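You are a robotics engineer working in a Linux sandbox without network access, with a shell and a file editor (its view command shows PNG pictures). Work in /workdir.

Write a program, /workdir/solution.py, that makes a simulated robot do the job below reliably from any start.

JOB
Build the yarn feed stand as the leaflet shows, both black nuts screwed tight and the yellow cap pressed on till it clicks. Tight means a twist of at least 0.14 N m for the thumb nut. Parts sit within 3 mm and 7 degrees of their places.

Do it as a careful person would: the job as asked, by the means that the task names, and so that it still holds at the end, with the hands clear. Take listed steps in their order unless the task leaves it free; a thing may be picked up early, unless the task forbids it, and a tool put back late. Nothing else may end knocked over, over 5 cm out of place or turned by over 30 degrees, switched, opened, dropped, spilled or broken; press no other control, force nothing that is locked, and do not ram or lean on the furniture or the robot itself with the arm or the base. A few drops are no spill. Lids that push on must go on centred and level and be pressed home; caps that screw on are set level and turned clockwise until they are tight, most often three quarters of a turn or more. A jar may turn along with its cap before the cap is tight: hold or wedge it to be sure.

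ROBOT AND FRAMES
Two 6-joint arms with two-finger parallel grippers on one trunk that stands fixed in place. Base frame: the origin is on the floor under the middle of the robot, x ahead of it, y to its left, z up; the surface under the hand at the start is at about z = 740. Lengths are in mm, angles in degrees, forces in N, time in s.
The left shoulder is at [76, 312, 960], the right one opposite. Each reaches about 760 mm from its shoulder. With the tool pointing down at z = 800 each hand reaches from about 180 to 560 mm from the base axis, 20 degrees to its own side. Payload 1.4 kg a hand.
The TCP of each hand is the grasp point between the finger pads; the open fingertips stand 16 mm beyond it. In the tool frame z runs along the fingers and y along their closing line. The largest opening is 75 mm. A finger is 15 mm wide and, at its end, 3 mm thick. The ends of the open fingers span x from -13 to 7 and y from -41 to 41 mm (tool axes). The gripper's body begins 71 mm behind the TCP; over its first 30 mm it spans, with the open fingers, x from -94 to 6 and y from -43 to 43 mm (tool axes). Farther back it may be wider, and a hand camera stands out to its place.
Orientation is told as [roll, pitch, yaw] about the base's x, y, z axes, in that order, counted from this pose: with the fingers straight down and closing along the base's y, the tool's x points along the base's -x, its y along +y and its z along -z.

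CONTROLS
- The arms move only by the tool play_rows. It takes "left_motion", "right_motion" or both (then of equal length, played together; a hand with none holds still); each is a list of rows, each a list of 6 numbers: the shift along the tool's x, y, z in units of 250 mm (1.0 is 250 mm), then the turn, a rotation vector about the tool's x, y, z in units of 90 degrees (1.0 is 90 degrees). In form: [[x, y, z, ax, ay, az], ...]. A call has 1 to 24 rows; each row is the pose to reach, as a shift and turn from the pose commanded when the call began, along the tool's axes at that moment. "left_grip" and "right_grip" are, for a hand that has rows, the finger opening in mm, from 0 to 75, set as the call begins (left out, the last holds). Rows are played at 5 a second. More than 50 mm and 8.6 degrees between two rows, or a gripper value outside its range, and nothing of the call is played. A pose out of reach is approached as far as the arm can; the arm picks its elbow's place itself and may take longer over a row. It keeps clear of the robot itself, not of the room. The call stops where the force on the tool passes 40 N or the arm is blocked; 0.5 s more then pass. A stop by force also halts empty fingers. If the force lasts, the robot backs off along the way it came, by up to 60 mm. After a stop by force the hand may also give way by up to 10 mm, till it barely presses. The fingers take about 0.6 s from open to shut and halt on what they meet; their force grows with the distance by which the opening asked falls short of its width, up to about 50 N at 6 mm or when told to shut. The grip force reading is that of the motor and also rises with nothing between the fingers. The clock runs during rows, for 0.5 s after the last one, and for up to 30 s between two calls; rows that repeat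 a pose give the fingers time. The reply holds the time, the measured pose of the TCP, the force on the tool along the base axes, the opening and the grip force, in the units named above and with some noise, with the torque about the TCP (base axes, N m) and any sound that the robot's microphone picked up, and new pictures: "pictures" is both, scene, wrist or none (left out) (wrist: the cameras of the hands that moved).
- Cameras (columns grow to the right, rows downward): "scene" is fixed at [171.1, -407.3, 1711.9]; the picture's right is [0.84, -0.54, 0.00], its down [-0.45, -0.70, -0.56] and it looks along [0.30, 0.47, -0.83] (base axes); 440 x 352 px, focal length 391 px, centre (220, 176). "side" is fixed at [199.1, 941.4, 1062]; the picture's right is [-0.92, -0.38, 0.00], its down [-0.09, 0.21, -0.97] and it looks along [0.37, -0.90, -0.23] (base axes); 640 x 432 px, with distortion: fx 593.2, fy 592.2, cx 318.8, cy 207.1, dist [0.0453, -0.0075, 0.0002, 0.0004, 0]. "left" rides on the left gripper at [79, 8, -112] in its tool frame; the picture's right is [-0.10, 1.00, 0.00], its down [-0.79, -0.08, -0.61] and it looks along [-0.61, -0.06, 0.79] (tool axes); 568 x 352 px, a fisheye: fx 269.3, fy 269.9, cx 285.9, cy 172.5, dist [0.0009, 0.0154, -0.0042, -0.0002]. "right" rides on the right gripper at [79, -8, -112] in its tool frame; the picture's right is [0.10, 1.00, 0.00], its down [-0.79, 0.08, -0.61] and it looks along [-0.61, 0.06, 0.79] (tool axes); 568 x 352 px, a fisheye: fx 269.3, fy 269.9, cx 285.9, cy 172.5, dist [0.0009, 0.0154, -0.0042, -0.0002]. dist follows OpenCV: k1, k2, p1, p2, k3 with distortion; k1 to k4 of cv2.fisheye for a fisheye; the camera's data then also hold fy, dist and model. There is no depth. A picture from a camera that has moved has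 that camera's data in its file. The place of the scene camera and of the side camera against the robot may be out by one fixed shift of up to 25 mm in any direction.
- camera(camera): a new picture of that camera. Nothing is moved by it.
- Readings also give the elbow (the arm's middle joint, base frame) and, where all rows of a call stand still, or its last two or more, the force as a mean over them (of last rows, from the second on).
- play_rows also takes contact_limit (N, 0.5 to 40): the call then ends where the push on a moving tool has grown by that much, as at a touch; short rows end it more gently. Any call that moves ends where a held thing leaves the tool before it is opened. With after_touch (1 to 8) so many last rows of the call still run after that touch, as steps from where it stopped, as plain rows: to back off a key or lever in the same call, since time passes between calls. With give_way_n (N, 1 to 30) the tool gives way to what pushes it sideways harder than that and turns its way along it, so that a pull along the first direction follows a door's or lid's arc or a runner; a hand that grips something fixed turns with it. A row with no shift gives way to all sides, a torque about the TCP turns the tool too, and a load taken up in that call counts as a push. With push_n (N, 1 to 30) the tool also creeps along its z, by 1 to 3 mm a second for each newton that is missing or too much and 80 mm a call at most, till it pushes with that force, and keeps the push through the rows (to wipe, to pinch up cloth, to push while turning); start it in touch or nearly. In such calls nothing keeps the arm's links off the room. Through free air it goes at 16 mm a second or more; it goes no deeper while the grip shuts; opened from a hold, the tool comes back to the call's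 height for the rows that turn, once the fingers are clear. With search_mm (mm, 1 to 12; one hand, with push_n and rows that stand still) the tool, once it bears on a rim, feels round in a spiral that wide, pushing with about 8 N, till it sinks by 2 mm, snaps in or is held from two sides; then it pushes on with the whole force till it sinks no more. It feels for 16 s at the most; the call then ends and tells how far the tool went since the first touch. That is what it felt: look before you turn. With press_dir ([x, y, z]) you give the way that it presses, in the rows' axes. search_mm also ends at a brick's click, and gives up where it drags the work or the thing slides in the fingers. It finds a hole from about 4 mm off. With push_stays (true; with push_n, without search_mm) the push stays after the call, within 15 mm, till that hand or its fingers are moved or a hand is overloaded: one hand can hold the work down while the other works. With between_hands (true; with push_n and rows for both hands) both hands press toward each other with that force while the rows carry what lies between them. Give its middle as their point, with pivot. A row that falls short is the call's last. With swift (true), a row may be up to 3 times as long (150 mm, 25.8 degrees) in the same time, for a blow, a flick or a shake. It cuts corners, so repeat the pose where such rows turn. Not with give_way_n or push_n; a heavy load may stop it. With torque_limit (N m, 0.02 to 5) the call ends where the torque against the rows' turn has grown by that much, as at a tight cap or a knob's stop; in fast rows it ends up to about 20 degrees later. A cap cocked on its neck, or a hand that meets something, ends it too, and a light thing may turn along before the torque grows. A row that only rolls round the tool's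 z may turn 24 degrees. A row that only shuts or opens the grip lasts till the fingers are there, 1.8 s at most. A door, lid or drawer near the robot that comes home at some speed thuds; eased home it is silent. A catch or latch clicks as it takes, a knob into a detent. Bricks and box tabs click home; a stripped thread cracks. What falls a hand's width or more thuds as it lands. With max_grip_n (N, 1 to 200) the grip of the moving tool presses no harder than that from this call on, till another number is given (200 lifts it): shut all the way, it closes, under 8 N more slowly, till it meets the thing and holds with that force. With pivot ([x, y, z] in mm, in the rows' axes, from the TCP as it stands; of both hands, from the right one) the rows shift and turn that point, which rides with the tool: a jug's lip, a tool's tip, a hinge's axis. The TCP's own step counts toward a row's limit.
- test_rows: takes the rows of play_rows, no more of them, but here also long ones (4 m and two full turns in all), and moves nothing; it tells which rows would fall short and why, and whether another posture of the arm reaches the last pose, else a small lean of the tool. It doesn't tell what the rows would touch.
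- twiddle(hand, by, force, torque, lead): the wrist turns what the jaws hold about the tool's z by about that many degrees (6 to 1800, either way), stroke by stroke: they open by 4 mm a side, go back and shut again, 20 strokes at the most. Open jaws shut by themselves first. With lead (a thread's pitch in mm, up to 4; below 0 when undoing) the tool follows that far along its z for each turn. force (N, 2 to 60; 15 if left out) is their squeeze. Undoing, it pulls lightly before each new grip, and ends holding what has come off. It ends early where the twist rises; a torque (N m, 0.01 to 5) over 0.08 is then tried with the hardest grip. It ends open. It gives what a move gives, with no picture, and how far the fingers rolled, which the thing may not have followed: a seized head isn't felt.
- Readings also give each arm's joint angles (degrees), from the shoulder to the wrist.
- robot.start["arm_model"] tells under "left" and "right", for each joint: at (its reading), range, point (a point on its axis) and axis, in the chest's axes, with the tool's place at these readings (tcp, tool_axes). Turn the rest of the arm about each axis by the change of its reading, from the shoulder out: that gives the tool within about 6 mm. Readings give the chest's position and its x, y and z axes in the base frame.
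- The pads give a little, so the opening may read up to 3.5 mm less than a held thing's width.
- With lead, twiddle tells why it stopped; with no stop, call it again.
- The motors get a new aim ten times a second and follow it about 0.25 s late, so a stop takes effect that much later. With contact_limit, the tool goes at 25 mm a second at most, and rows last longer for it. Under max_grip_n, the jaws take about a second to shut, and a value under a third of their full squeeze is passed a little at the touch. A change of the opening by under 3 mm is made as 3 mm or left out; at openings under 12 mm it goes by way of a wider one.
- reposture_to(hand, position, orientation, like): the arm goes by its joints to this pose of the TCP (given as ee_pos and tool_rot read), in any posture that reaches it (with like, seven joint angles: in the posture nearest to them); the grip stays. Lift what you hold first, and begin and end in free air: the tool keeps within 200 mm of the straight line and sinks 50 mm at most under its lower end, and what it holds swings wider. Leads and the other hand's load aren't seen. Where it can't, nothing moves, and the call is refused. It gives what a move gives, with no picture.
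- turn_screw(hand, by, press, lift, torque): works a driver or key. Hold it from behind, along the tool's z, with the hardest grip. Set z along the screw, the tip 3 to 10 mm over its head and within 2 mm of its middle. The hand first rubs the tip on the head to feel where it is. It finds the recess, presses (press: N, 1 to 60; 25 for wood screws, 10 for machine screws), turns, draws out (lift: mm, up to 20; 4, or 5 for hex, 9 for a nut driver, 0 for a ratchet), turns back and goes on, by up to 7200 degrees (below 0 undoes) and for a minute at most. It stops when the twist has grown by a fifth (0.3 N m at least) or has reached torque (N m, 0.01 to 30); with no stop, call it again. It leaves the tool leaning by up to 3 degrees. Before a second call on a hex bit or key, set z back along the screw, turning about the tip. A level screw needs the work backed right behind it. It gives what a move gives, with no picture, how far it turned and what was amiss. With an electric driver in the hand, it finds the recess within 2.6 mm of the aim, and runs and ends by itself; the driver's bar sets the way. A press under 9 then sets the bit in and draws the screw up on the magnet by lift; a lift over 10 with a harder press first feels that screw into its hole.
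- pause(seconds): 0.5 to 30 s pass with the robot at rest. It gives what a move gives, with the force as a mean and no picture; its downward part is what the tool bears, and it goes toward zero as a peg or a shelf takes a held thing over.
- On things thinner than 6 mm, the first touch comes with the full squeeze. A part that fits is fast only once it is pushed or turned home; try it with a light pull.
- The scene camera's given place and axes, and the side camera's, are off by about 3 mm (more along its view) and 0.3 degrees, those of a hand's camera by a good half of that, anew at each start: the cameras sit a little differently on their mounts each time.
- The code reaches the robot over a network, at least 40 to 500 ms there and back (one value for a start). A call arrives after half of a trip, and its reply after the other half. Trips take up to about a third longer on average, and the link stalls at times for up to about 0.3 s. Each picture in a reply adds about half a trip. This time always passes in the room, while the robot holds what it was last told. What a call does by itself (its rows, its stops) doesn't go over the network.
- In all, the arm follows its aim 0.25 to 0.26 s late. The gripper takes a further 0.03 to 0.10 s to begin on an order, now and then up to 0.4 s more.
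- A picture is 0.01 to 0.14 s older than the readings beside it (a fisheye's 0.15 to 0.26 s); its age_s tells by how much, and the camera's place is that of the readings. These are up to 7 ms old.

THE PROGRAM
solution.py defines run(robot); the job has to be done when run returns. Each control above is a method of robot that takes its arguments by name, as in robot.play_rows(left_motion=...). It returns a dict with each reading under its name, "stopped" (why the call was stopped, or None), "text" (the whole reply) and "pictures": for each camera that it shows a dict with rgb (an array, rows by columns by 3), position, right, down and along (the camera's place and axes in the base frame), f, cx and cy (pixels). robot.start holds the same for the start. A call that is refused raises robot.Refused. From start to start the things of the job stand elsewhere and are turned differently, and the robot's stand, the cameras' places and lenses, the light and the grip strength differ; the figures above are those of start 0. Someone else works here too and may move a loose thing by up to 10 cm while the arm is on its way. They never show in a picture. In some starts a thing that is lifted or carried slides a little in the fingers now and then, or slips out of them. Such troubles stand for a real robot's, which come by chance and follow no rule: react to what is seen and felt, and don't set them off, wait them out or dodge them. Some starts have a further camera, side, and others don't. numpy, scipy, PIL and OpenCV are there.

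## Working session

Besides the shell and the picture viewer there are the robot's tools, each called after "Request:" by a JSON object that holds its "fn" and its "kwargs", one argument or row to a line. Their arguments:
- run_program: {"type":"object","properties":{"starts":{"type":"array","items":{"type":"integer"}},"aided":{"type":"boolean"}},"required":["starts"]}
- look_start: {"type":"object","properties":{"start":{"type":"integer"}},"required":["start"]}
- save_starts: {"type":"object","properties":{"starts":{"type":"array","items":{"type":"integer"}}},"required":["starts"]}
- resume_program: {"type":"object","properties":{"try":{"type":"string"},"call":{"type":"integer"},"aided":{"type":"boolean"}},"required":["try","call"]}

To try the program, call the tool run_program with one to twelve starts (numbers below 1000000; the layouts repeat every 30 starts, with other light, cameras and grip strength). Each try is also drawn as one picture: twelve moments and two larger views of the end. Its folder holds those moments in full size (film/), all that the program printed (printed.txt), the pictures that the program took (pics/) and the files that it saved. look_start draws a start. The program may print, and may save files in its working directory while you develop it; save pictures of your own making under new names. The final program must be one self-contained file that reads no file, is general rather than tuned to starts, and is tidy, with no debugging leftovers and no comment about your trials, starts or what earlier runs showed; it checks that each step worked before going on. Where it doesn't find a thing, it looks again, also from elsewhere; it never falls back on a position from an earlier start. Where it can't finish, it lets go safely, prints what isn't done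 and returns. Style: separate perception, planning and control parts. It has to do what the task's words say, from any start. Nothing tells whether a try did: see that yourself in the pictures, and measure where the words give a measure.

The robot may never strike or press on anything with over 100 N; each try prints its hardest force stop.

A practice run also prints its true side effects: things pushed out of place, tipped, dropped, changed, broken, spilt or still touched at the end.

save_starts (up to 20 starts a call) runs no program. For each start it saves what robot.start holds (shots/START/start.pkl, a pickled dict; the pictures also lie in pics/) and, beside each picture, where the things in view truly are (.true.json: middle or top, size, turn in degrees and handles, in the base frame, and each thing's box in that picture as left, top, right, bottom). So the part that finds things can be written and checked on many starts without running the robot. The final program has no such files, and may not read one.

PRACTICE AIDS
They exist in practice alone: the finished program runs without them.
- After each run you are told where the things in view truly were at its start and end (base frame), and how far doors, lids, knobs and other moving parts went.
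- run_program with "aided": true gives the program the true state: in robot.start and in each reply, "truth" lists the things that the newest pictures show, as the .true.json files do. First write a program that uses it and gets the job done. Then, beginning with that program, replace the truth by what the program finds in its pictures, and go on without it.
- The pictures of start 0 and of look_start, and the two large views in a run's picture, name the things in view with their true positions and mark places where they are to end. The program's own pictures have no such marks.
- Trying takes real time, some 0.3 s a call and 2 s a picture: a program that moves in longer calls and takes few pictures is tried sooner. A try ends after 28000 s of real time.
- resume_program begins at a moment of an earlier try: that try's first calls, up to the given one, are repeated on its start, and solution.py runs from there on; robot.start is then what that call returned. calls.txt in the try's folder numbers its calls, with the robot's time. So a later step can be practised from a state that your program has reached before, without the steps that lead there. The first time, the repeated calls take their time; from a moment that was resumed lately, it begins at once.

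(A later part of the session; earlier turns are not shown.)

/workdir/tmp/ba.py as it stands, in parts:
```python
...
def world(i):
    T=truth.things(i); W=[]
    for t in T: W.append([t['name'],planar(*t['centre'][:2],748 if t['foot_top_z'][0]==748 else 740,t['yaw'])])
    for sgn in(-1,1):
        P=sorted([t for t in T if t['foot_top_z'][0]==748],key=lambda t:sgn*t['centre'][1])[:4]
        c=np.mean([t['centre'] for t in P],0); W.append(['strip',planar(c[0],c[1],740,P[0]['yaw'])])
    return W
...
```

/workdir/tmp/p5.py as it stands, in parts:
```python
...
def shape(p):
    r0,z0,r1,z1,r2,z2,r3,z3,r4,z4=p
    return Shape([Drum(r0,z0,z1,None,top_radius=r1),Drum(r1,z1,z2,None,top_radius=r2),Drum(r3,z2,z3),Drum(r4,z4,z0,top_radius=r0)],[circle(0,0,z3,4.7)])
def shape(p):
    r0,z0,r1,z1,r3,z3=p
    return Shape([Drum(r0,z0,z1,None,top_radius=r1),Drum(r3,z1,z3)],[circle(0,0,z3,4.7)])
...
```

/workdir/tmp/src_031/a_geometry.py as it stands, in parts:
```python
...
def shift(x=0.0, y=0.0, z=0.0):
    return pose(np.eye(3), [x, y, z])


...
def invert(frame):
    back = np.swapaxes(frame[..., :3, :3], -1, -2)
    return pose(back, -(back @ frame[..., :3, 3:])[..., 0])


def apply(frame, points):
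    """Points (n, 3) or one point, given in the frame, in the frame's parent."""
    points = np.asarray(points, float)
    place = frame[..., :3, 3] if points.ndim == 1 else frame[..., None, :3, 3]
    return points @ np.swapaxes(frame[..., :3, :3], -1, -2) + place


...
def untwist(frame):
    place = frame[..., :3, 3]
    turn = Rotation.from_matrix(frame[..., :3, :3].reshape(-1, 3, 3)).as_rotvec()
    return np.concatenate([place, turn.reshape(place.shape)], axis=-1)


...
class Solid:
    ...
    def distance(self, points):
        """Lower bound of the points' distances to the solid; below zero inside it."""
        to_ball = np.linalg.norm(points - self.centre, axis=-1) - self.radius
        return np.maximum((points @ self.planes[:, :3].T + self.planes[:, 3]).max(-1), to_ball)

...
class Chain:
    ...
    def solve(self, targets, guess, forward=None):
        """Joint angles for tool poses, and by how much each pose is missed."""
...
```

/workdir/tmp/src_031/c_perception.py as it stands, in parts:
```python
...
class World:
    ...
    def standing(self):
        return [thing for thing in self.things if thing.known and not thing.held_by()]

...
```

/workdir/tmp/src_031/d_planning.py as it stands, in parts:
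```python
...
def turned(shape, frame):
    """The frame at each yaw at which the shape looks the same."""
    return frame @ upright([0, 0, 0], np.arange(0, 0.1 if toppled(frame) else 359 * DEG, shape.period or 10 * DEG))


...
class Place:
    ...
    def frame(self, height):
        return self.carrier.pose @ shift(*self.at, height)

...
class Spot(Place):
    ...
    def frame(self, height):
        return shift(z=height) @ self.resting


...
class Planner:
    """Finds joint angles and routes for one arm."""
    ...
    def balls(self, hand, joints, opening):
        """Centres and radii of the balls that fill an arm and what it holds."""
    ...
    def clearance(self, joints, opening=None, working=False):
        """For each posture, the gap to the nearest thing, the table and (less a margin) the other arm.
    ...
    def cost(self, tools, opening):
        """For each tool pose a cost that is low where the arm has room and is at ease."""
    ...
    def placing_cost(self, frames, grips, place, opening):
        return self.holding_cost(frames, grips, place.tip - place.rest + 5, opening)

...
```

```bash
cd /workdir && cat > tmp/dbgf.py <<'E'
_fc=Planner.facing
def _f(self,thing,handling,place):
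    if thing.kind=='guide bar':
        grip, rest = invert(thing.pose) @ self.hand.pose, place.frame(place.rest)
        print('grip',untwist(grip),grip[:3,3],'z axis',grip[:3,2],'y axis',grip[:3,1])
        there = turned(thing.shape, rest)
        for h in (0,place.tip-place.rest+5):
            tools=shift(z=h)@there@grip
            q,ok=self.solve(tools)
            print(h,np.degrees(q).round(0),ok,self.clearance(q,handling.opening,working=True),self.cost(tools,handling.opening))
            for i in np.flatnonzero(ok):
                c,r=self.balls(self.hand,q[i][None],handling.opening)
                for t in self.world.standing():
                    d=np.min([s.distance(apply(invert(t.pose),c[0])) for s in t.shape.solids],axis=0)-r
                    d[r==0]=99
                    if d.min()<15: k=d.argmin(); print('   ',t.kind,'%.1f'%d.min(),'ball',apply(invert(tools[i]),c[0,k]),r[k])
        print('limits',np.degrees(self.chain.limits))
    return _fc(self,thing,handling,place)
Planner.facing=_f
_mt=Planner.meeting
def _m(self,giver,thing,handling,place):
    f,g=_mt(self,giver,thing,handling,place)
    there=turned(thing.shape,place.frame(place.rest))
    print('planned',g[:3,3],g[:3,2],g[:3,1],self.placing_cost(there,[g],place,handling.opening))
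    c=self.placing_cost(there,handling.grips,place,handling.opening).min(1)
    for i in np.argsort(c)[:16]: gg=handling.grips[i]; print('  opt',gg[:3,3],gg[:3,2],gg[2,1].round(),'%.2f'%c[i])
    return f,g
Planner.meeting=_m
E
PRE="$(cat tmp/dbgf.py)" python3 dev/ov.py 031_start1020 602 634 2>&1 | cut -c1-200 | head -60
```

```text
planned [38.31 -3.42  6.45] [-0.34  0.94 -0.  ] [-0. -0. -1.] [[2.66  inf]]
  opt [-54.66  -2.42   6.45] [-0.64  0.77 -0.  ] -1.0 1.39
  opt [54.66  2.42  6.45] [ 0.64 -0.77 -0.  ] -1.0 1.39
  opt [57.57  4.1   6.45] [ 0.34 -0.94 -0.  ] 1.0 1.68
  opt [-57.57  -4.1    6.45] [-0.34  0.94 -0.  ] 1.0 1.68
  opt [33.69  3.42  6.45] [ 0.34 -0.94 -0.  ] -1.0 1.85
  opt [-33.69  -3.42   6.45] [-0.34  0.94 -0.  ] -1.0 1.85
  opt [55.69  3.42  6.45] [ 0.34 -0.94 -0.  ] -1.0 1.88
  opt [-55.69  -3.42   6.45] [-0.34  0.94 -0.  ] -1.0 1.88
  opt [38.31 -3.42  6.45] [-0.34  0.94 -0.  ] -1.0 2.66
  opt [-38.31   3.42   6.45] [ 0.34 -0.94 -0.  ] -1.0 2.66
  opt [-59.     4.     6.45] [ 0. -1. -0.] -1.0 2.70
  opt [59.   -4.    6.45] [ 0.  1. -0.] -1.0 2.70
  opt [59.    4.    6.45] [ 0. -1. -0.] 1.0 2.72
  opt [-59.    -4.     6.45] [ 0.  1. -0.] 1.0 2.72
  opt [-37.81   3.71   6.45] [ 0.64 -0.77 -0.  ] 1.0 2.84
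  opt [37.81 -3.71  6.45] [-0.64  0.77 -0.  ] 1.0 2.84
grip [37.68 -4.69  6.61 -1.53 -0.27  0.27] [37.68 -4.69  6.61] z axis [-0.34  0.94  0.02] y axis [ 0.    0.02 -1.  ]
0 [[ 44.  45. 123. -83. 112. -92.]
 [ 43.  81.   5.  88. 113.  43.]] [False False] [11.2  -6.56] [inf inf]
28.599999999999994 [[ 44.  39. 124. -78. 112. -92.]
 [ 43.  80.   5.  88. 113.  42.]] [ True False] [13.24 -3.03] [2.1 inf]
    mast 13.2 ball [-19.69  23.06 -12.  ] 3.0625
limits [[-148.  -88.    2.  -88.    2. -118.]
 [ 173.  118.  175.   88.  178.  118.]]
guide bar: the guide bar cannot be brought to its place with this grip
```

```bash
cd /workdir && awk '/checkpoint red cone/{f=1} /checkpoint blue/{f=0} f' runs/031_start1026/notes.txt | cut -c1-150; echo; awk '/checkpoint mast/{f=1} /checkpoint guide bar l/{f=0} f' runs/031_start1029/notes.txt | cut -c1-130; echo; awk '/checkpoint cap held/{f=1} f' runs/031_start313/notes.txt | cut -c1-130 | head -40
```

```text
[499 1242] checkpoint red cone right
[499 1242] taker [np.float64(2.7), np.float64(inf)]
[499 1242] plan right red cone 65
[505 1261] take red cone [  3.91   0.33 -10.53]
[505 1261] TROUBLE a pose is out of the right arm's reach
[509 1268] STOPPED stopped in row 8 (right hand): the arm was blocked; the commanded pose
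[511 1269] TROUBLE the right arm did not finish a move: stopped in row 8 (right hand): the arm was blocked; the commanded pose is now the measured one
[513 1272] taker [np.float64(3.4), np.float64(inf), np.float64(4.2)]
[513 1272] plan right red cone 70
[517 1283] shifted right block [ 0.4 -2.6 -0.   0.   0.   2. ] 0.59 7
[517 1283] take red cone [ 2.43 -2.92 -2.54]
[519 1288] take red cone [ 5.92 -2.99 -1.23]
[521 1293] take red cone [-1.07 -1.55 -0.92]
[523 1298] take red cone [ 2.99 -2.15 -0.54]
[525 1302]   shut True 42.4 [56.11 -0.08 23.48]
[527 1306]   lifted [ 0.65 -0.12 19.03] [ 0.01  0.02 -0.11]
[531 1318] held red cone True True [56.69 -0.33 23.69] 42.4 0.6
[533 1323] held red cone True True [56.91 -0.31 23.55] 42.4 0.36
[534 1327]    entered? [1.89 0.97] 7.2 7.2 [-3.3 -1.7  0.2]
[535 1329]    lower [ 0.68 -0.48 31.39] [-0.82 -0.65  0.79]
[536 1331]    lower [0.71 0.61 4.08] [0.15 0.21 0.78]
[537 1333]    lower [-0.54  0.14 -0.17] [-1.76 -1.27  2.07]
[541 1339] confirm True [ 0.14  0.88 -0.84] 0.4

[519 1238] checkpoint mast right
[519 1238] taker [np.float64(2.0)]
[519 1238] plan right mast 60
[526 1260] take mast [ 4.85 -0.3   0.56]
[528 1264] take mast [ 3.06 -2.56  0.02]
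[530 1269] take mast [ 0.08 -2.66  0.95]
[532 1273] take mast [ 0.07 -2.09 -0.88]
[534 1276]   shut True 17.5 [111.22  -0.05  59.67]
[535 1278] STOPPED stopped in row 6 (right hand): the arm was blocked; the commanded pose
[538 1282] STOPPED stopped in row 6 (right hand): the arm was blocked; the commanded pose
[541 1286] STOPPED stopped in row 6 (right hand): the arm was blocked; the commanded pose
[543 1288]   lifted [-1.02 -0.2   2.15] [-0.01  0.58 -0.01]
[544 1290] STOPPED stopped in row 6 (right hand): the arm was blocked; the commanded pose
[547 1293]   lifted [ 0.16 -0.03 21.34] [ 0.05  0.04 -0.28]
[548 1296] STOPPED stopped in row 6 (right hand): the arm was blocked; the commanded pose
[551 1299] STOPPED stopped in row 6 (right hand): the arm was blocked; the commanded pose
[554 1303] STOPPED stopped in row 6 (right hand): the arm was blocked; the commanded pose
[556 1305]   lifted [-3.87 -1.43 28.52] [-0.19  1.7   0.14]
[560 1317] held mast True True [110.44   0.01  60.31] 17.5 0.69
[562 1322] shifted left block [-2.7 -0.9  0.   0.   0.   1.6] 0.68 8
[562 1322] held mast True True [110.58   0.09  59.97] 17.5 0.45
[563 1326]    entered? [0.54 0.75] 5.3 5.3 [-1.  -1.6 -1.9]
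[564 1328]    lower [-0.34  0.32 11.17] [0.16 0.21 0.25]
[565 1330]    lower [-0.13  0.21 -0.1 ] [-1.07  0.46  1.96]
[567 1332] shifted left base [ 1.9  0.6 -0.1  0.   0.   0.1] 0.61 5
[567 1332] held mast True True [110.9   -0.07  58.84] 17.5 0.54
[567 1332] check on [-0.09 -0.34  0.93]
[571 1338] confirm True [-0.04 -0.07  0.54] 0.4

[616 1632] checkpoint cap held
[617 1636]    entered? [0.65 1.7 ] -0.2 -0.2 [-0.9  0.3  1.8]
[618 1641]    entered? [0.49 1.99] 0.2 0.2 [-1.6 -0.8  3.5]
[619 1647]    entered? [-1.26  1.17] 0.4 0.4 [-1.  -1.1  3.4]
[621 1652] held cap True True [11.52  0.02 18.13] 21.0 0.34
[622 1656]    entered? [0.18 1.75] -0.0 -0.0 [-4.1 -2.   0.3]
[623 1662]    entered? [-1.25  2.27] -0.2 -0.2 [ 0.  -0.3  2.6]
[624 1668]    entered? [-0.81  4.05] -0.1 -0.1 [-0.7  0.   3.7]
[627 1676] held cap True True [10.83  0.09 19.35] 21.0 0.36
[628 1680]    entered? [0.59 0.31] 0.6 0.6 [-2.7 -1.8  0.8]
[630 1687]    entered? [ 3.56 -3.52] 1.1 0.4 [-2.51 -1.31  2.4 ]
[631 1693]    entered? [ 4.21 -2.53] 0.6 0.6 [-4.1 -3.3  1.5]
[633 1698] held cap True True [10.39  0.06 19.42] 21.0 0.36
[635 1704]    entered? [-1.47 -2.23] 0.9 -0.2 [-4.14 -2.68 -1.14]
[636 1710]    entered? [-3.36  1.57] 0.1 0.1 [-2.5 -1.7  1.4]
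[637 1716]    entered? [-3.87  4.11] 0.0 0.0 [-2.5 -1.4  1.4]
[640 1723] held cap True True [10.81  0.02 18.15] 21.0 0.39
[641 1728]    entered? [0.53 1.44] -0.4 -0.4 [-0.9 -0.3  0.4]
[642 1733]    entered? [-1.23  1.32] -0.0 -0.0 [-1.4 -1.1  2.5]
[643 1739]    entered? [-2.5  2.5] -0.0 -0.0 [-0.4 -1.   1.7]
[645 1744] held cap True True [10.75  0.01 17.95] 21.0 0.41
[646 1748]    entered? [-1.6  -1.71] -0.2 -0.2 [-2.  -3.   0.4]
[647 1754]    entered? [-2.85  0.56] 0.1 0.1 [2.1 1.8 6.2]
[648 1760]    entered? [-3.37  1.2 ] 0.2 0.2 [-0.8 -1.3  2.5]
[651 1767] held cap True True [10.46  0.01 17.88] 21.0 0.43
[652 1771]    entered? [-0.67  0.82] -0.2 -0.2 [-1.9 -1.4 -0.6]
[653 1777]    entered? [-2.31  1.03] 0.0 0.0 [-0.4  0.   2.4]
[654 1783]    entered? [ 0.35 -1.15] 7.7 7.7 [-2.8 -1.6  0.1]
[656 1786]   press 4 [-1.9 -1.5  4.8] [-0.01  0.03  0.  ]
[657 1787]   press 6 [-0.3 -0.6  7.5] [-0.02  0.05 -0.03]
[658 1789]   press 8 [-3.3 -1.3  8.9] [ 0.    0.06 -0.02]
[659 1790] HEARD snap
[659 1790]   press 10 [-2.1 -1.8 11.7] [-0.05  0.04 -0.02]
[665 1801] confirm True [-0.09 -0.23  1.81] 0.8
[665 1801] DONE
```

```bash
cd /workdir && wc -l src/*.py && cat dev/ed.py && cat src/d_planning.py
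```

```text
   248 src/a_geometry.py
   146 src/b_models.py
   686 src/c_perception.py
   371 src/d_planning.py
   223 src/e_control.py
   631 src/f_job.py
  2305 total
def sub(f,a,b,n=1):
    import glob
    f=glob.glob('/workdir/src/'+f+'*')[0]
    s=open(f).read(); assert s.count(a)>=1,(f,a); assert n!=1 or s.count(a)==1,(f,a,s.count(a)); open(f,'w').write(s.replace(a,b))
def cut(f,a,b,new):
    """replace from the start of a up to (not including) b"""
    import glob
    f=glob.glob('/workdir/src/'+f+'*')[0]
    s=open(f).read(); assert s.count(a)==1,(f,a,s.count(a)); i=s.index(a); j=s.index(b,i+1) if b else len(s); open(f,'w').write(s[:i]+new+s[j:])


# ======================================================================================
# Planning
# ======================================================================================

class Trouble(Exception):
    """A step has not gone as planned."""


class BadGrip(Trouble):
    """A part has to be put down and taken anew."""


def tilted(tilt):
    """The tool's turn with its fingers pointing down and, by the tilt, outward along x."""
    return rotation(np.multiply.outer(tilt, [0, -1, 0])) @ TOOL_DOWN


def pad_grip(tilt, height, pad=(1, 0, 9)):
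    """The tool's pose in a thing's frame with the given point of the pads on its axis at that height."""
    return pose(tilted(tilt), height * UP - tilted(tilt) @ pad)


def low_grip(tilt, lift=0.0):
    """The tool's pose in a flat thing's frame with the fingertips level with its underside."""
    grip = pad_grip(tilt, 0)
    return shift(z=lift - apply(grip, FINGERTIP)[2]) @ grip


def flat_grip(along, heading, upper):
    """The tool's pose in the bar's frame, lying level with one finger over the bar and one under it."""
    turn = rotation(heading * UP) @ rotation([upper * np.pi / 2, 0, 0]) @ tilted(np.pi / 2)
    return pose(turn, [along, 0, SHAPES["guide bar"].height / 2] - turn @ [-1, 0, 4])


class Handling:
    """How a kind of part is held: its grips, its width, the squeeze, and whether the tips go down to the ground."""

    def __init__(self, grips, width, squeeze, grounded=False, opening=None):
        self.grips, self.width, self.squeeze, self.grounded = np.array(grips), width, squeeze, grounded
        self.opening = opening or min(75.0, width + (16 if width < 36 else 30))


def handling_of(thing):
    if thing.kind == "mast":
        return Handling([pad_grip(tilt * DEG, 128, (-6, 0, -4)) for tilt in range(30, 91, 5)], 18, 60, opening=60)
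    if thing.kind.endswith("cone"):
        return Handling([pad_grip(tilt * DEG, 66, (-3, 0, 0)) for tilt in range(20, 81, 5)], 42, 22)
    if thing.kind == "guide bar":
        grips = [upright([along, 0, 0], askew * DEG) @ low_grip(tilt * DEG) for along, askew, tilt
                 in product((-40, -18, 18, 40), (0, -12, 12, -24, 24, -36, 36), range(-20, 46, 8))]
        return Handling(grips, 23.8, 60, True, 54)
    lift = 3.0 if thing.kind == "cap" else 0.0
    return Handling([low_grip(tilt * DEG, lift) for tilt in range(0, 51, 5)], 2 * thing.shape.radius, 25, not lift)


def toppled_handling(thing):
    """Grips across the axis of a thing that lies on its side."""
    usual, lying = handling_of(thing), thing.shape.postures[1]
    x, _, height = apply(lying, (60 if thing.kind.endswith("cone") else thing.shape.height / 2) * UP)
    lift = max(0.0, height - 12)
    grips = [invert(lying) @ upright([x, 0, 0], (heading + askew) * DEG) @ low_grip(tilt * DEG, lift)
             for heading, askew, tilt in product((0, 180), (0, -18, 18, -36, 36), range(-40, 71, 10))]
    return Handling(grips, usual.width, usual.squeeze, not lift, min(75, usual.width + 36))


def handlings_of(thing):
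    """The usual way to hold a thing, and then those for when it is hard to get at."""
    if toppled(thing.pose):
        return [toppled_handling(thing)]
    return [handling_of(thing)] + ([CONE_BY_CORE] if thing.kind.endswith("cone") else [])


CONE_BY_CORE = Handling([low_grip(tilt * DEG, 82.5) for tilt in range(30, 81, 2)], 22, 30, opening=44)
BAR_BY_FACES = Handling([flat_grip(along, side * (90 + heading) * DEG, upper) for along, side, heading, upper
                         in product((-58, -36, 36, 58), (-1, 1), range(-40, 41, 20), (-1, 1))], 12.9, 60, opening=40)


def askew(thing, tool):
    """By how much the fingers turn a thing with straight sides as they shut on it."""
    frame = thing.pose
    period = np.pi if toppled(frame) else thing.shape.period
    angle = np.arctan2(tool[..., 1, 1], tool[..., 0, 1]) - np.arctan2(frame[1, 1], frame[0, 1])
    return wrap(angle, period) if period else 0.0


def turned(shape, frame):
    """The frame at each yaw at which the shape looks the same."""
    return frame @ upright([0, 0, 0], np.arange(0, 0.1 if toppled(frame) else 359 * DEG, shape.period or 10 * DEG))


def gripper(tool, opening):
    """Centres and radii of the balls that fill a gripper at this pose."""
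    return apply(tool, GRIPPER_BALLS[:, :3] + np.outer(GRIPPER_BALLS[:, 4], [0, opening / 2, 0])), GRIPPER_BALLS[:, 3]


def gap(balls, others):
    """The gap between each of some sets of balls and one other set."""
    (centres, radii), (theirs, their_radii) = balls, others
    return ((cdist(centres.reshape(-1, 3), theirs) - their_radii).min(1).reshape(centres.shape[:-1]) - radii).min(-1)


class Place:
    """Where a part goes: on an upright axis of its carrier, entering at one height and resting at another."""

    def __init__(self, name, side, carrier, at, mouth, rest, tip=None):
        self.name, self.side, self.carrier, self.at = name, side, carrier, at
        self.mouth, self.rest, self.tip = mouth, rest, tip or mouth

    def frame(self, height):
        return self.carrier.pose @ shift(*self.at, height)

    def offset(self, thing):
        """The thing's foot, seen from where it is to rest."""
        return (invert(self.frame(self.rest)) @ thing.pose)[:3, 3]

    def height(self, thing):
        return self.rest + self.offset(thing)[2]


class Spot(Place):
    """A bare place on the table, given by the pose in which a thing can rest there."""

    def __init__(self, resting):
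        super().__init__("table", None, None, None, 0.0, 0.0)
        self.resting = resting

    def frame(self, height):
        return shift(z=height) @ self.resting


def bare_spots(world, thing):
    """Spots for a thing on the part of the table that the job takes up; roomy and near ones come first."""
    posture = thing.shape.postures[-1 if toppled(thing.pose) else 0]
    yaws = np.arange(0, thing.shape.yaw_period(posture) or 0.1, 30 * DEG)
    frames = np.array([upright([x, y, TABLE_Z], yaw) @ posture
                       for x, y, yaw in product(range(350, 651, 50), range(-400, 401, 50), yaws)])
    room, way = world.room_round(thing, frames), np.linalg.norm((frames - thing.pose)[:, :2, 3], axis=1)
    return [Spot(frames[i]) for i in np.argsort(way / 5 - np.minimum(room, 110)) if room[i] > 35]


class Planner:
    """Finds joint angles and routes for one arm."""

    EASY = np.radians([[-80, -20, 35, -78, 20, -100], [80, 90, 150, 78, 160, 100]])  # joint ranges for detours

    def __init__(self, world, side):
        self.world, self.hand, self.chain = world, world.hands[side], world.hands[side].chain
        self.other = next(hand for hand in world.hands.values() if hand is not self.hand)
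        self.outward = 1 if side == "left" else -1

    def bearing(self, place):
        """The direction from the arm's foot to a place."""
        offset = np.asarray(place)[..., :2] - self.chain.points[0, :2]
        return np.arctan2(offset[..., 1], offset[..., 0])

    def solve(self, tools, near=None, slack=0.0, reserve=1.0):
        """Joint readings at which the tool truly is at these poses, and which of them are well in reach."""
        if near is None:
            near = np.zeros(tools.shape[:-2] + (6,)) + np.radians([0, 50, 65, 35, 90, 0])
            near[..., 0] = self.bearing(tools[..., :3, 3]) * self.chain.axes[0, 2]
        joints, miss = self.chain.solve(tools, near, lambda q: self.hand.tool_at(q, slack))
        room = np.minimum(joints - self.chain.limits[0], self.chain.limits[1] - joints).min(-1)
        return joints, (miss < 0.5) & (room > reserve * 6 * DEG) & (joints[..., 2] > reserve * 22 * DEG)

    def balls(self, hand, joints, opening):
        """Centres and radii of the balls that fill an arm and what it holds."""
        local, radii = gripper(np.eye(4), opening)
        if thing := self.world.held(hand):
            corners = np.vstack([thing.shape.corners, thing.shape.inside[:40]])
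            local = np.vstack([local, apply(invert(hand.pose) @ thing.pose, corners)])
            radii = np.pad(radii, (0, len(corners)))
        points = hand.chain.skeleton(hand.links(joints, 0.0))[0]
        forearm = points[..., 2:3, :] + np.linspace(0, 1, 6)[:, None] * (points[..., 3:4, :] - points[..., 2:3, :])
        return np.concatenate([apply(hand.tool_at(joints), local), forearm], -2), np.r_[radii, [42] * 6]

    def clearance(self, joints, opening=None, working=False):
        """For each posture, the gap to the nearest thing, the table and (less a margin) the other arm.

        At work the other arm will make way, and the fingertips and the held thing may touch what they work on.
        A stretched arm follows its aim badly, so its gripper's body keeps farther from loose things.
        """
        centres, radii = self.balls(self.hand, joints, self.hand.opening if opening is None else opening)
        tips, load = working & (radii < 3.6), working & (radii == 0)
        berth = (radii > 15) * np.interp(joints[:, 2:3], [35 * DEG, 55 * DEG], [22, 0])
        gaps = np.minimum(centres[..., 2] - TABLE_Z + 100 * tips, TRUNK.distance(centres))
        for thing in self.world.standing():
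            frame, ground = thing.pose, thing.kind in FIXTURES or (bool(thing.place) and thing.shape.height < 20)
            near = np.linalg.norm(centres - apply(frame, thing.shape.centre), axis=-1) < thing.shape.size + radii + 60
            near &= ~(tips if ground else load)
            if near.any():
                points = apply(invert(frame), centres[near])
                distances = np.min([solid.distance(points) for solid in thing.shape.solids], axis=0)
                gaps[near] = np.minimum(gaps[near], distances - thing.loose() * berth[near])
        gaps = (gaps - radii).min(-1)
        if not working:
            theirs, their_radii = self.balls(self.other, self.other.joints, self.other.opening)
            gaps = np.minimum(gaps, gap((centres, 1.5 * radii), (theirs, 1.5 * their_radii)) - 8)
        return gaps

    def in_fingers_way(self, opening):
        """Whether the empty fingers, where they are now, could meet something on their way to this opening."""
        gaps = [self.clearance(self.hand.joints[None], width) for width in np.linspace(self.hand.opening, opening, 9)]
        return np.min(gaps) < 8 and not self.world.held(self.hand)

    def cost(self, tools, opening):
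        """For each tool pose a cost that is low where the arm has room and is at ease."""
        joints, reached = self.solve(tools)
        cost = np.full(reached.shape, np.inf)
        if reached.any():
            q = joints[reached]
            gaps = self.clearance(q, opening, working=True)
            tips = apply(tools[reached], FINGERTIP + np.outer([-1, 1], [0, opening / 2 + 3, 0])).reshape(-1, 3)
            stubs = (tips[:, 2] < self.world.support(tips) - 3).reshape(-1, 2).any(1)
            cost[reached] = (np.where(gaps < 0.5, np.inf, 3 * np.maximum(0, 1 - gaps / 10) ** 2) + 3 * stubs
                             + (q[:, 5] / (80 * DEG)) ** 2 + ((q[:, 4] - 90 * DEG) / (40 * DEG)) ** 2
                             + np.maximum(0, (55 * DEG - q[:, 2]) / (20 * DEG)) ** 2
                             + np.maximum(0, (40 * DEG - q[:, 2]) / (4 * DEG)) ** 2
                             + np.maximum(0, (np.abs(q[:, 3]) - 72 * DEG) / (8 * DEG)) ** 2)
        return cost

    def holding_cost(self, frames, grips, rise, opening):
        """For each grip and frame, the cost of holding a thing there and so much higher."""
        tools = np.array([[shift(z=height) @ frames @ grip for height in (0, rise)] for grip in grips])
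        return self.cost(tools, opening).max(1)

    def placing_cost(self, frames, grips, place, opening):
        return self.holding_cost(frames, grips, place.tip - place.rest + 5, opening)

    def grasp(self, thing, handling, place=None):
        """The best grip for taking the thing and for putting it in its place, and that grip's cost."""
        here, grips = turned(thing.shape, thing.pose), handling.grips
        tools = here @ grips[:, None]
        tilts, slants = np.arccos(-tools[..., 2, 2].clip(-1, 1)), tools[..., 2, 1]
        taking = (self.holding_cost(here, grips, 30, handling.opening) + (tilts / (70 * DEG)) ** 2
                  + (slants / (5 * DEG)) ** 2 + (askew(thing, tools) / (20 * DEG)) ** 2)
        cost = taking.min(1) + (apply(grips, FINGERTIP)[:, 0] / 70) ** 2
        if place:
            there = turned(thing.shape, place.frame(place.rest))
            cost += self.placing_cost(there, grips, place, handling.opening).min(1)
        best = cost.argmin()
        return invert(thing.pose) @ here[taking[best].argmin()] @ grips[best], cost[best]

    def facing(self, thing, handling, place):
        """The held thing's best yaw at its place, as a turn from the carrier's axes."""
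        grip, rest = invert(thing.pose) @ self.hand.pose, place.frame(place.rest)
        there = turned(thing.shape, rest)
        costs = self.placing_cost(there, [grip], place, handling.opening)[0]
        if not np.isfinite(costs.min()):
            raise BadGrip(f"the {thing.kind} cannot be brought to its place with this grip")
        return invert(rest) @ there[costs.argmin()]

    def stroke(self, axis, grips, opening):
        """The grip that can turn a thing farthest about the z of a frame, and the yaws at the stroke's ends."""
        strokes = []
        for grip in grips:
            middle = self.bearing(axis[:3, 3]) - yaw_of(axis) + np.pi / 2 - np.arctan2(grip[1, 1], grip[0, 1])
            yaws = middle + np.arange(-100, 101, 10) * DEG
            frames = axis @ upright([0, 0, 0], yaws)
            clear = self.holding_cost(frames, [grip], 8, opening)[0] < 3.0
            for reserve, worth in ((2.0, 1.0), (1.0, 0.3)):
                easy = clear & self.solve(frames @ grip, reserve=reserve)[1]
                strokes += [(worth * (after - first), grip, yaws[after - 1], yaws[first])
                            for first, after in np.flatnonzero(np.diff(np.r_[False, easy, False])).reshape(-1, 2)
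                            if after - first > 3]
        if not strokes:
            raise BadGrip("there is no room to turn the nut")
        return max(strokes, key=lambda stroke: stroke[0])[1:]

    def meeting(self, giver, thing, handling, place):
        """Where the other arm should hold the thing for this one to take it over, and this one's grip."""
        held, grips = invert(thing.pose) @ giver.hand.pose, handling.grips
        there = turned(thing.shape, place.frame(place.rest))
        room = np.array([gap(gripper(grip, 64), gripper(held, 44)) for grip in grips])
        placing = (self.placing_cost(there, grips, place, handling.opening).min(1) + (grips[:, 0, 3] / 70) ** 2
                   + np.where(room < 12, np.inf, np.maximum(0, 1 - room / 25)))
        spots = product((300, 360, 420), giver.outward * np.array([-60, 20, 100, 180]),
                        TABLE_Z + np.array([110, 160, 210]), range(0, 360, 20))
        frames = np.array([upright(spot[:3], spot[3] * DEG) for spot in spots])
        giving = giver.cost(frames @ held, giver.hand.opening)
        reached = np.isfinite(giving)
        giving[reached] += 5 * np.maximum(0, 1 - self.world.room_round(thing, frames[reached]) / 60)
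        frames, giving = frames[giving < 5], giving[giving < 5]
        grips, placing = grips[np.argsort(placing)[:12]], np.sort(placing)[:12]
        tools = np.array([[frames @ grip @ shift(z=-back) for back in (0, 55)] for grip in grips])
        cost = self.cost(tools, 75).max(1) + giving + 2 * placing[:, None]
        for i, k in zip(*np.unravel_index(np.argsort(cost, axis=None)[:300], cost.shape)):
            if np.isfinite(cost[i, k]):
                mine = self.balls(self.hand, self.solve(tools[i, :, k])[0], 64)
                centres, radii = self.balls(giver.hand, giver.solve(frames[k] @ held)[0], 44)
                if gap(mine, (centres[radii > 0], radii[radii > 0])).min() > 12:
                    return frames[k], grips[i]
        raise BadGrip(f"the hands cannot pass on the {thing.kind} with this grip")

    def detour(self, ends):
        """Random corners: backing off from the start, swinging round, and coming forward to the goal."""
        rises, backs = (np.outer(RANDOM.uniform(0, 120, 2), UP) for _ in range(2))
        clear, reached = self.solve(upright(rises) @ self.hand.tool_at(ends) @ upright(-backs), ends, reserve=0.4)
        first, last = np.where(reached[:, None], clear, ends)
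        between = RANDOM.dirichlet([2, 2, 1]) @ [first, last, self.home()] + RANDOM.normal(0, 10 * DEG, 6)
        return np.array([first, np.clip(between, *self.EASY), last])

    def spare_room(self, corners):
        """By how much a path has more room than it needs; it needs less where its ends are near things."""
        path = np.vstack([corners[0], self.steps(corners, 12, 4 * DEG)])
        gaps = self.clearance(path)
        way = np.r_[0, np.linalg.norm(np.diff(self.chain.forward(path)[:, :3, 3], axis=0), axis=1)].cumsum()
        return (gaps - np.minimum(28, np.minimum(gaps[0] + 0.2 * way, gaps[-1] + 0.2 * (way[-1] - way)) - 1)).min()

    def route(self, goal):
        """Corners of a clear path through joint space: straight, or lifted, or else found by trial."""
        ends = np.array([self.hand.joints, goal])
        lifts = np.radians(np.outer([0, 4, 8, 13, 20, 28], [0, -1, 0, 0, 0, 0]))
        plain = [ends + lift for lift in lifts] + [np.insert(ends + lift, 1, self.home(), 0) for lift in lifts[1:]]
        most, best = -np.inf, None
        for attempt in range(300):
            if attempt < len(plain):
                corners = plain[attempt]
            elif attempt < 40 or attempt % 2:
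                corners = self.detour(ends)
            else:
                corners, k = best.copy(), RANDOM.integers(len(best))
                corners[k] = np.clip(corners[k] + RANDOM.normal(0, 5 * DEG, 6), *self.EASY)
            spare = self.spare_room([ends[0], *corners, goal])
            if spare > most:
                most, best = spare, corners
            if most >= -max(0, attempt - 10) / 15:
                return [*best, goal]
        raise Trouble(f"there is no clear route for the {self.hand.side} arm")

    def steps(self, corners, length, angle, least=0):
        """Joint angles along the corners, so dense that the tool moves and turns no more than given."""
        corners = np.array(corners)
        tools = self.chain.forward(np.linspace(corners[:-1], corners[1:], 7))
        moves = untwist(invert(tools[:-1]) @ tools[1:])
        counts = 6 * np.maximum(np.linalg.norm(moves[..., :3], axis=-1) / length,
                                np.linalg.norm(moves[..., 3:], axis=-1) / angle).max(0)
        path = [np.linspace(start, end, max(least, int(np.ceil(count))) + 1)[1:]
                for (start, end), count in zip(pairwise(corners), counts)]
        return np.vstack(path) if sum(map(len, path)) else corners[-1:]

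    def home(self):
        """A folded posture, high and to the arm's own side."""
        return np.radians([0, 5, 100, 70, 90, 0])

    def viewpoint(self, target, across=None, distance=200.0, height=50.0):
        """A posture whose camera has a free, near view of the target, if asked across another line of sight."""
        joints = np.radians(RANDOM.uniform([-35, -5, 40, -30, 55, -35], [35, 75, 135, 80, 125, 35], (12000, 6)))
        joints[:, 0] += self.bearing(target) * self.chain.axes[0, 2]
        tools = self.hand.tool_at(joints)
        cameras = tools @ self.hand.mounting
        sight, local = target - cameras[:, :3, 3], apply(invert(cameras), target)
        length = np.linalg.norm(sight, axis=1)
        sideways, downward = np.arctan2(local[:, 0], local[:, 2]), np.arctan2(local[:, 1], local[:, 2])
        dip = np.arcsin(-sight[:, 2] / length)
        cost = np.abs(length - distance) / 100 + ((dip - (30 if across is not None else 50) * DEG) / (20 * DEG)) ** 2
        if across is not None:
            headings = sight[:, :2] / np.linalg.norm(sight[:, :2], axis=1, keepdims=True)
            cost += 2 * (headings @ across[:2] / np.linalg.norm(across[:2])) ** 2
        clear = (np.abs(sideways) < 40 * DEG) & (downward > -26 * DEG) & (downward < np.abs(sideways) * 0.7 - 17 * DEG)
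        clear &= (tools[:, 2, 3] > TABLE_Z + height) & (tools[:, 0, 3] < LEAFLET_X)
        joints, eyes, cost = joints[clear], cameras[clear, :3, 3], cost[clear]
        screens = self.world.solids([thing for thing in self.world.things if thing.held_by()]) + self.other.solids()
        for point in (target, target - 20 * UP):
            rays = (eyes - point) / np.linalg.norm(eyes - point, axis=1, keepdims=True)
            depths = np.array([solid.hit(apply(invert(frame), point), rays @ frame[:3, :3])
                               for frame, solid in screens])
            cost += 1.5 * (np.abs(depths - 130) < 105).any(0)
        best = np.argsort(cost)[:250]
        return joints[best[np.argmin(cost[best] + 5 * np.maximum(0, 1 - self.clearance(joints[best]) / 45))]]
```

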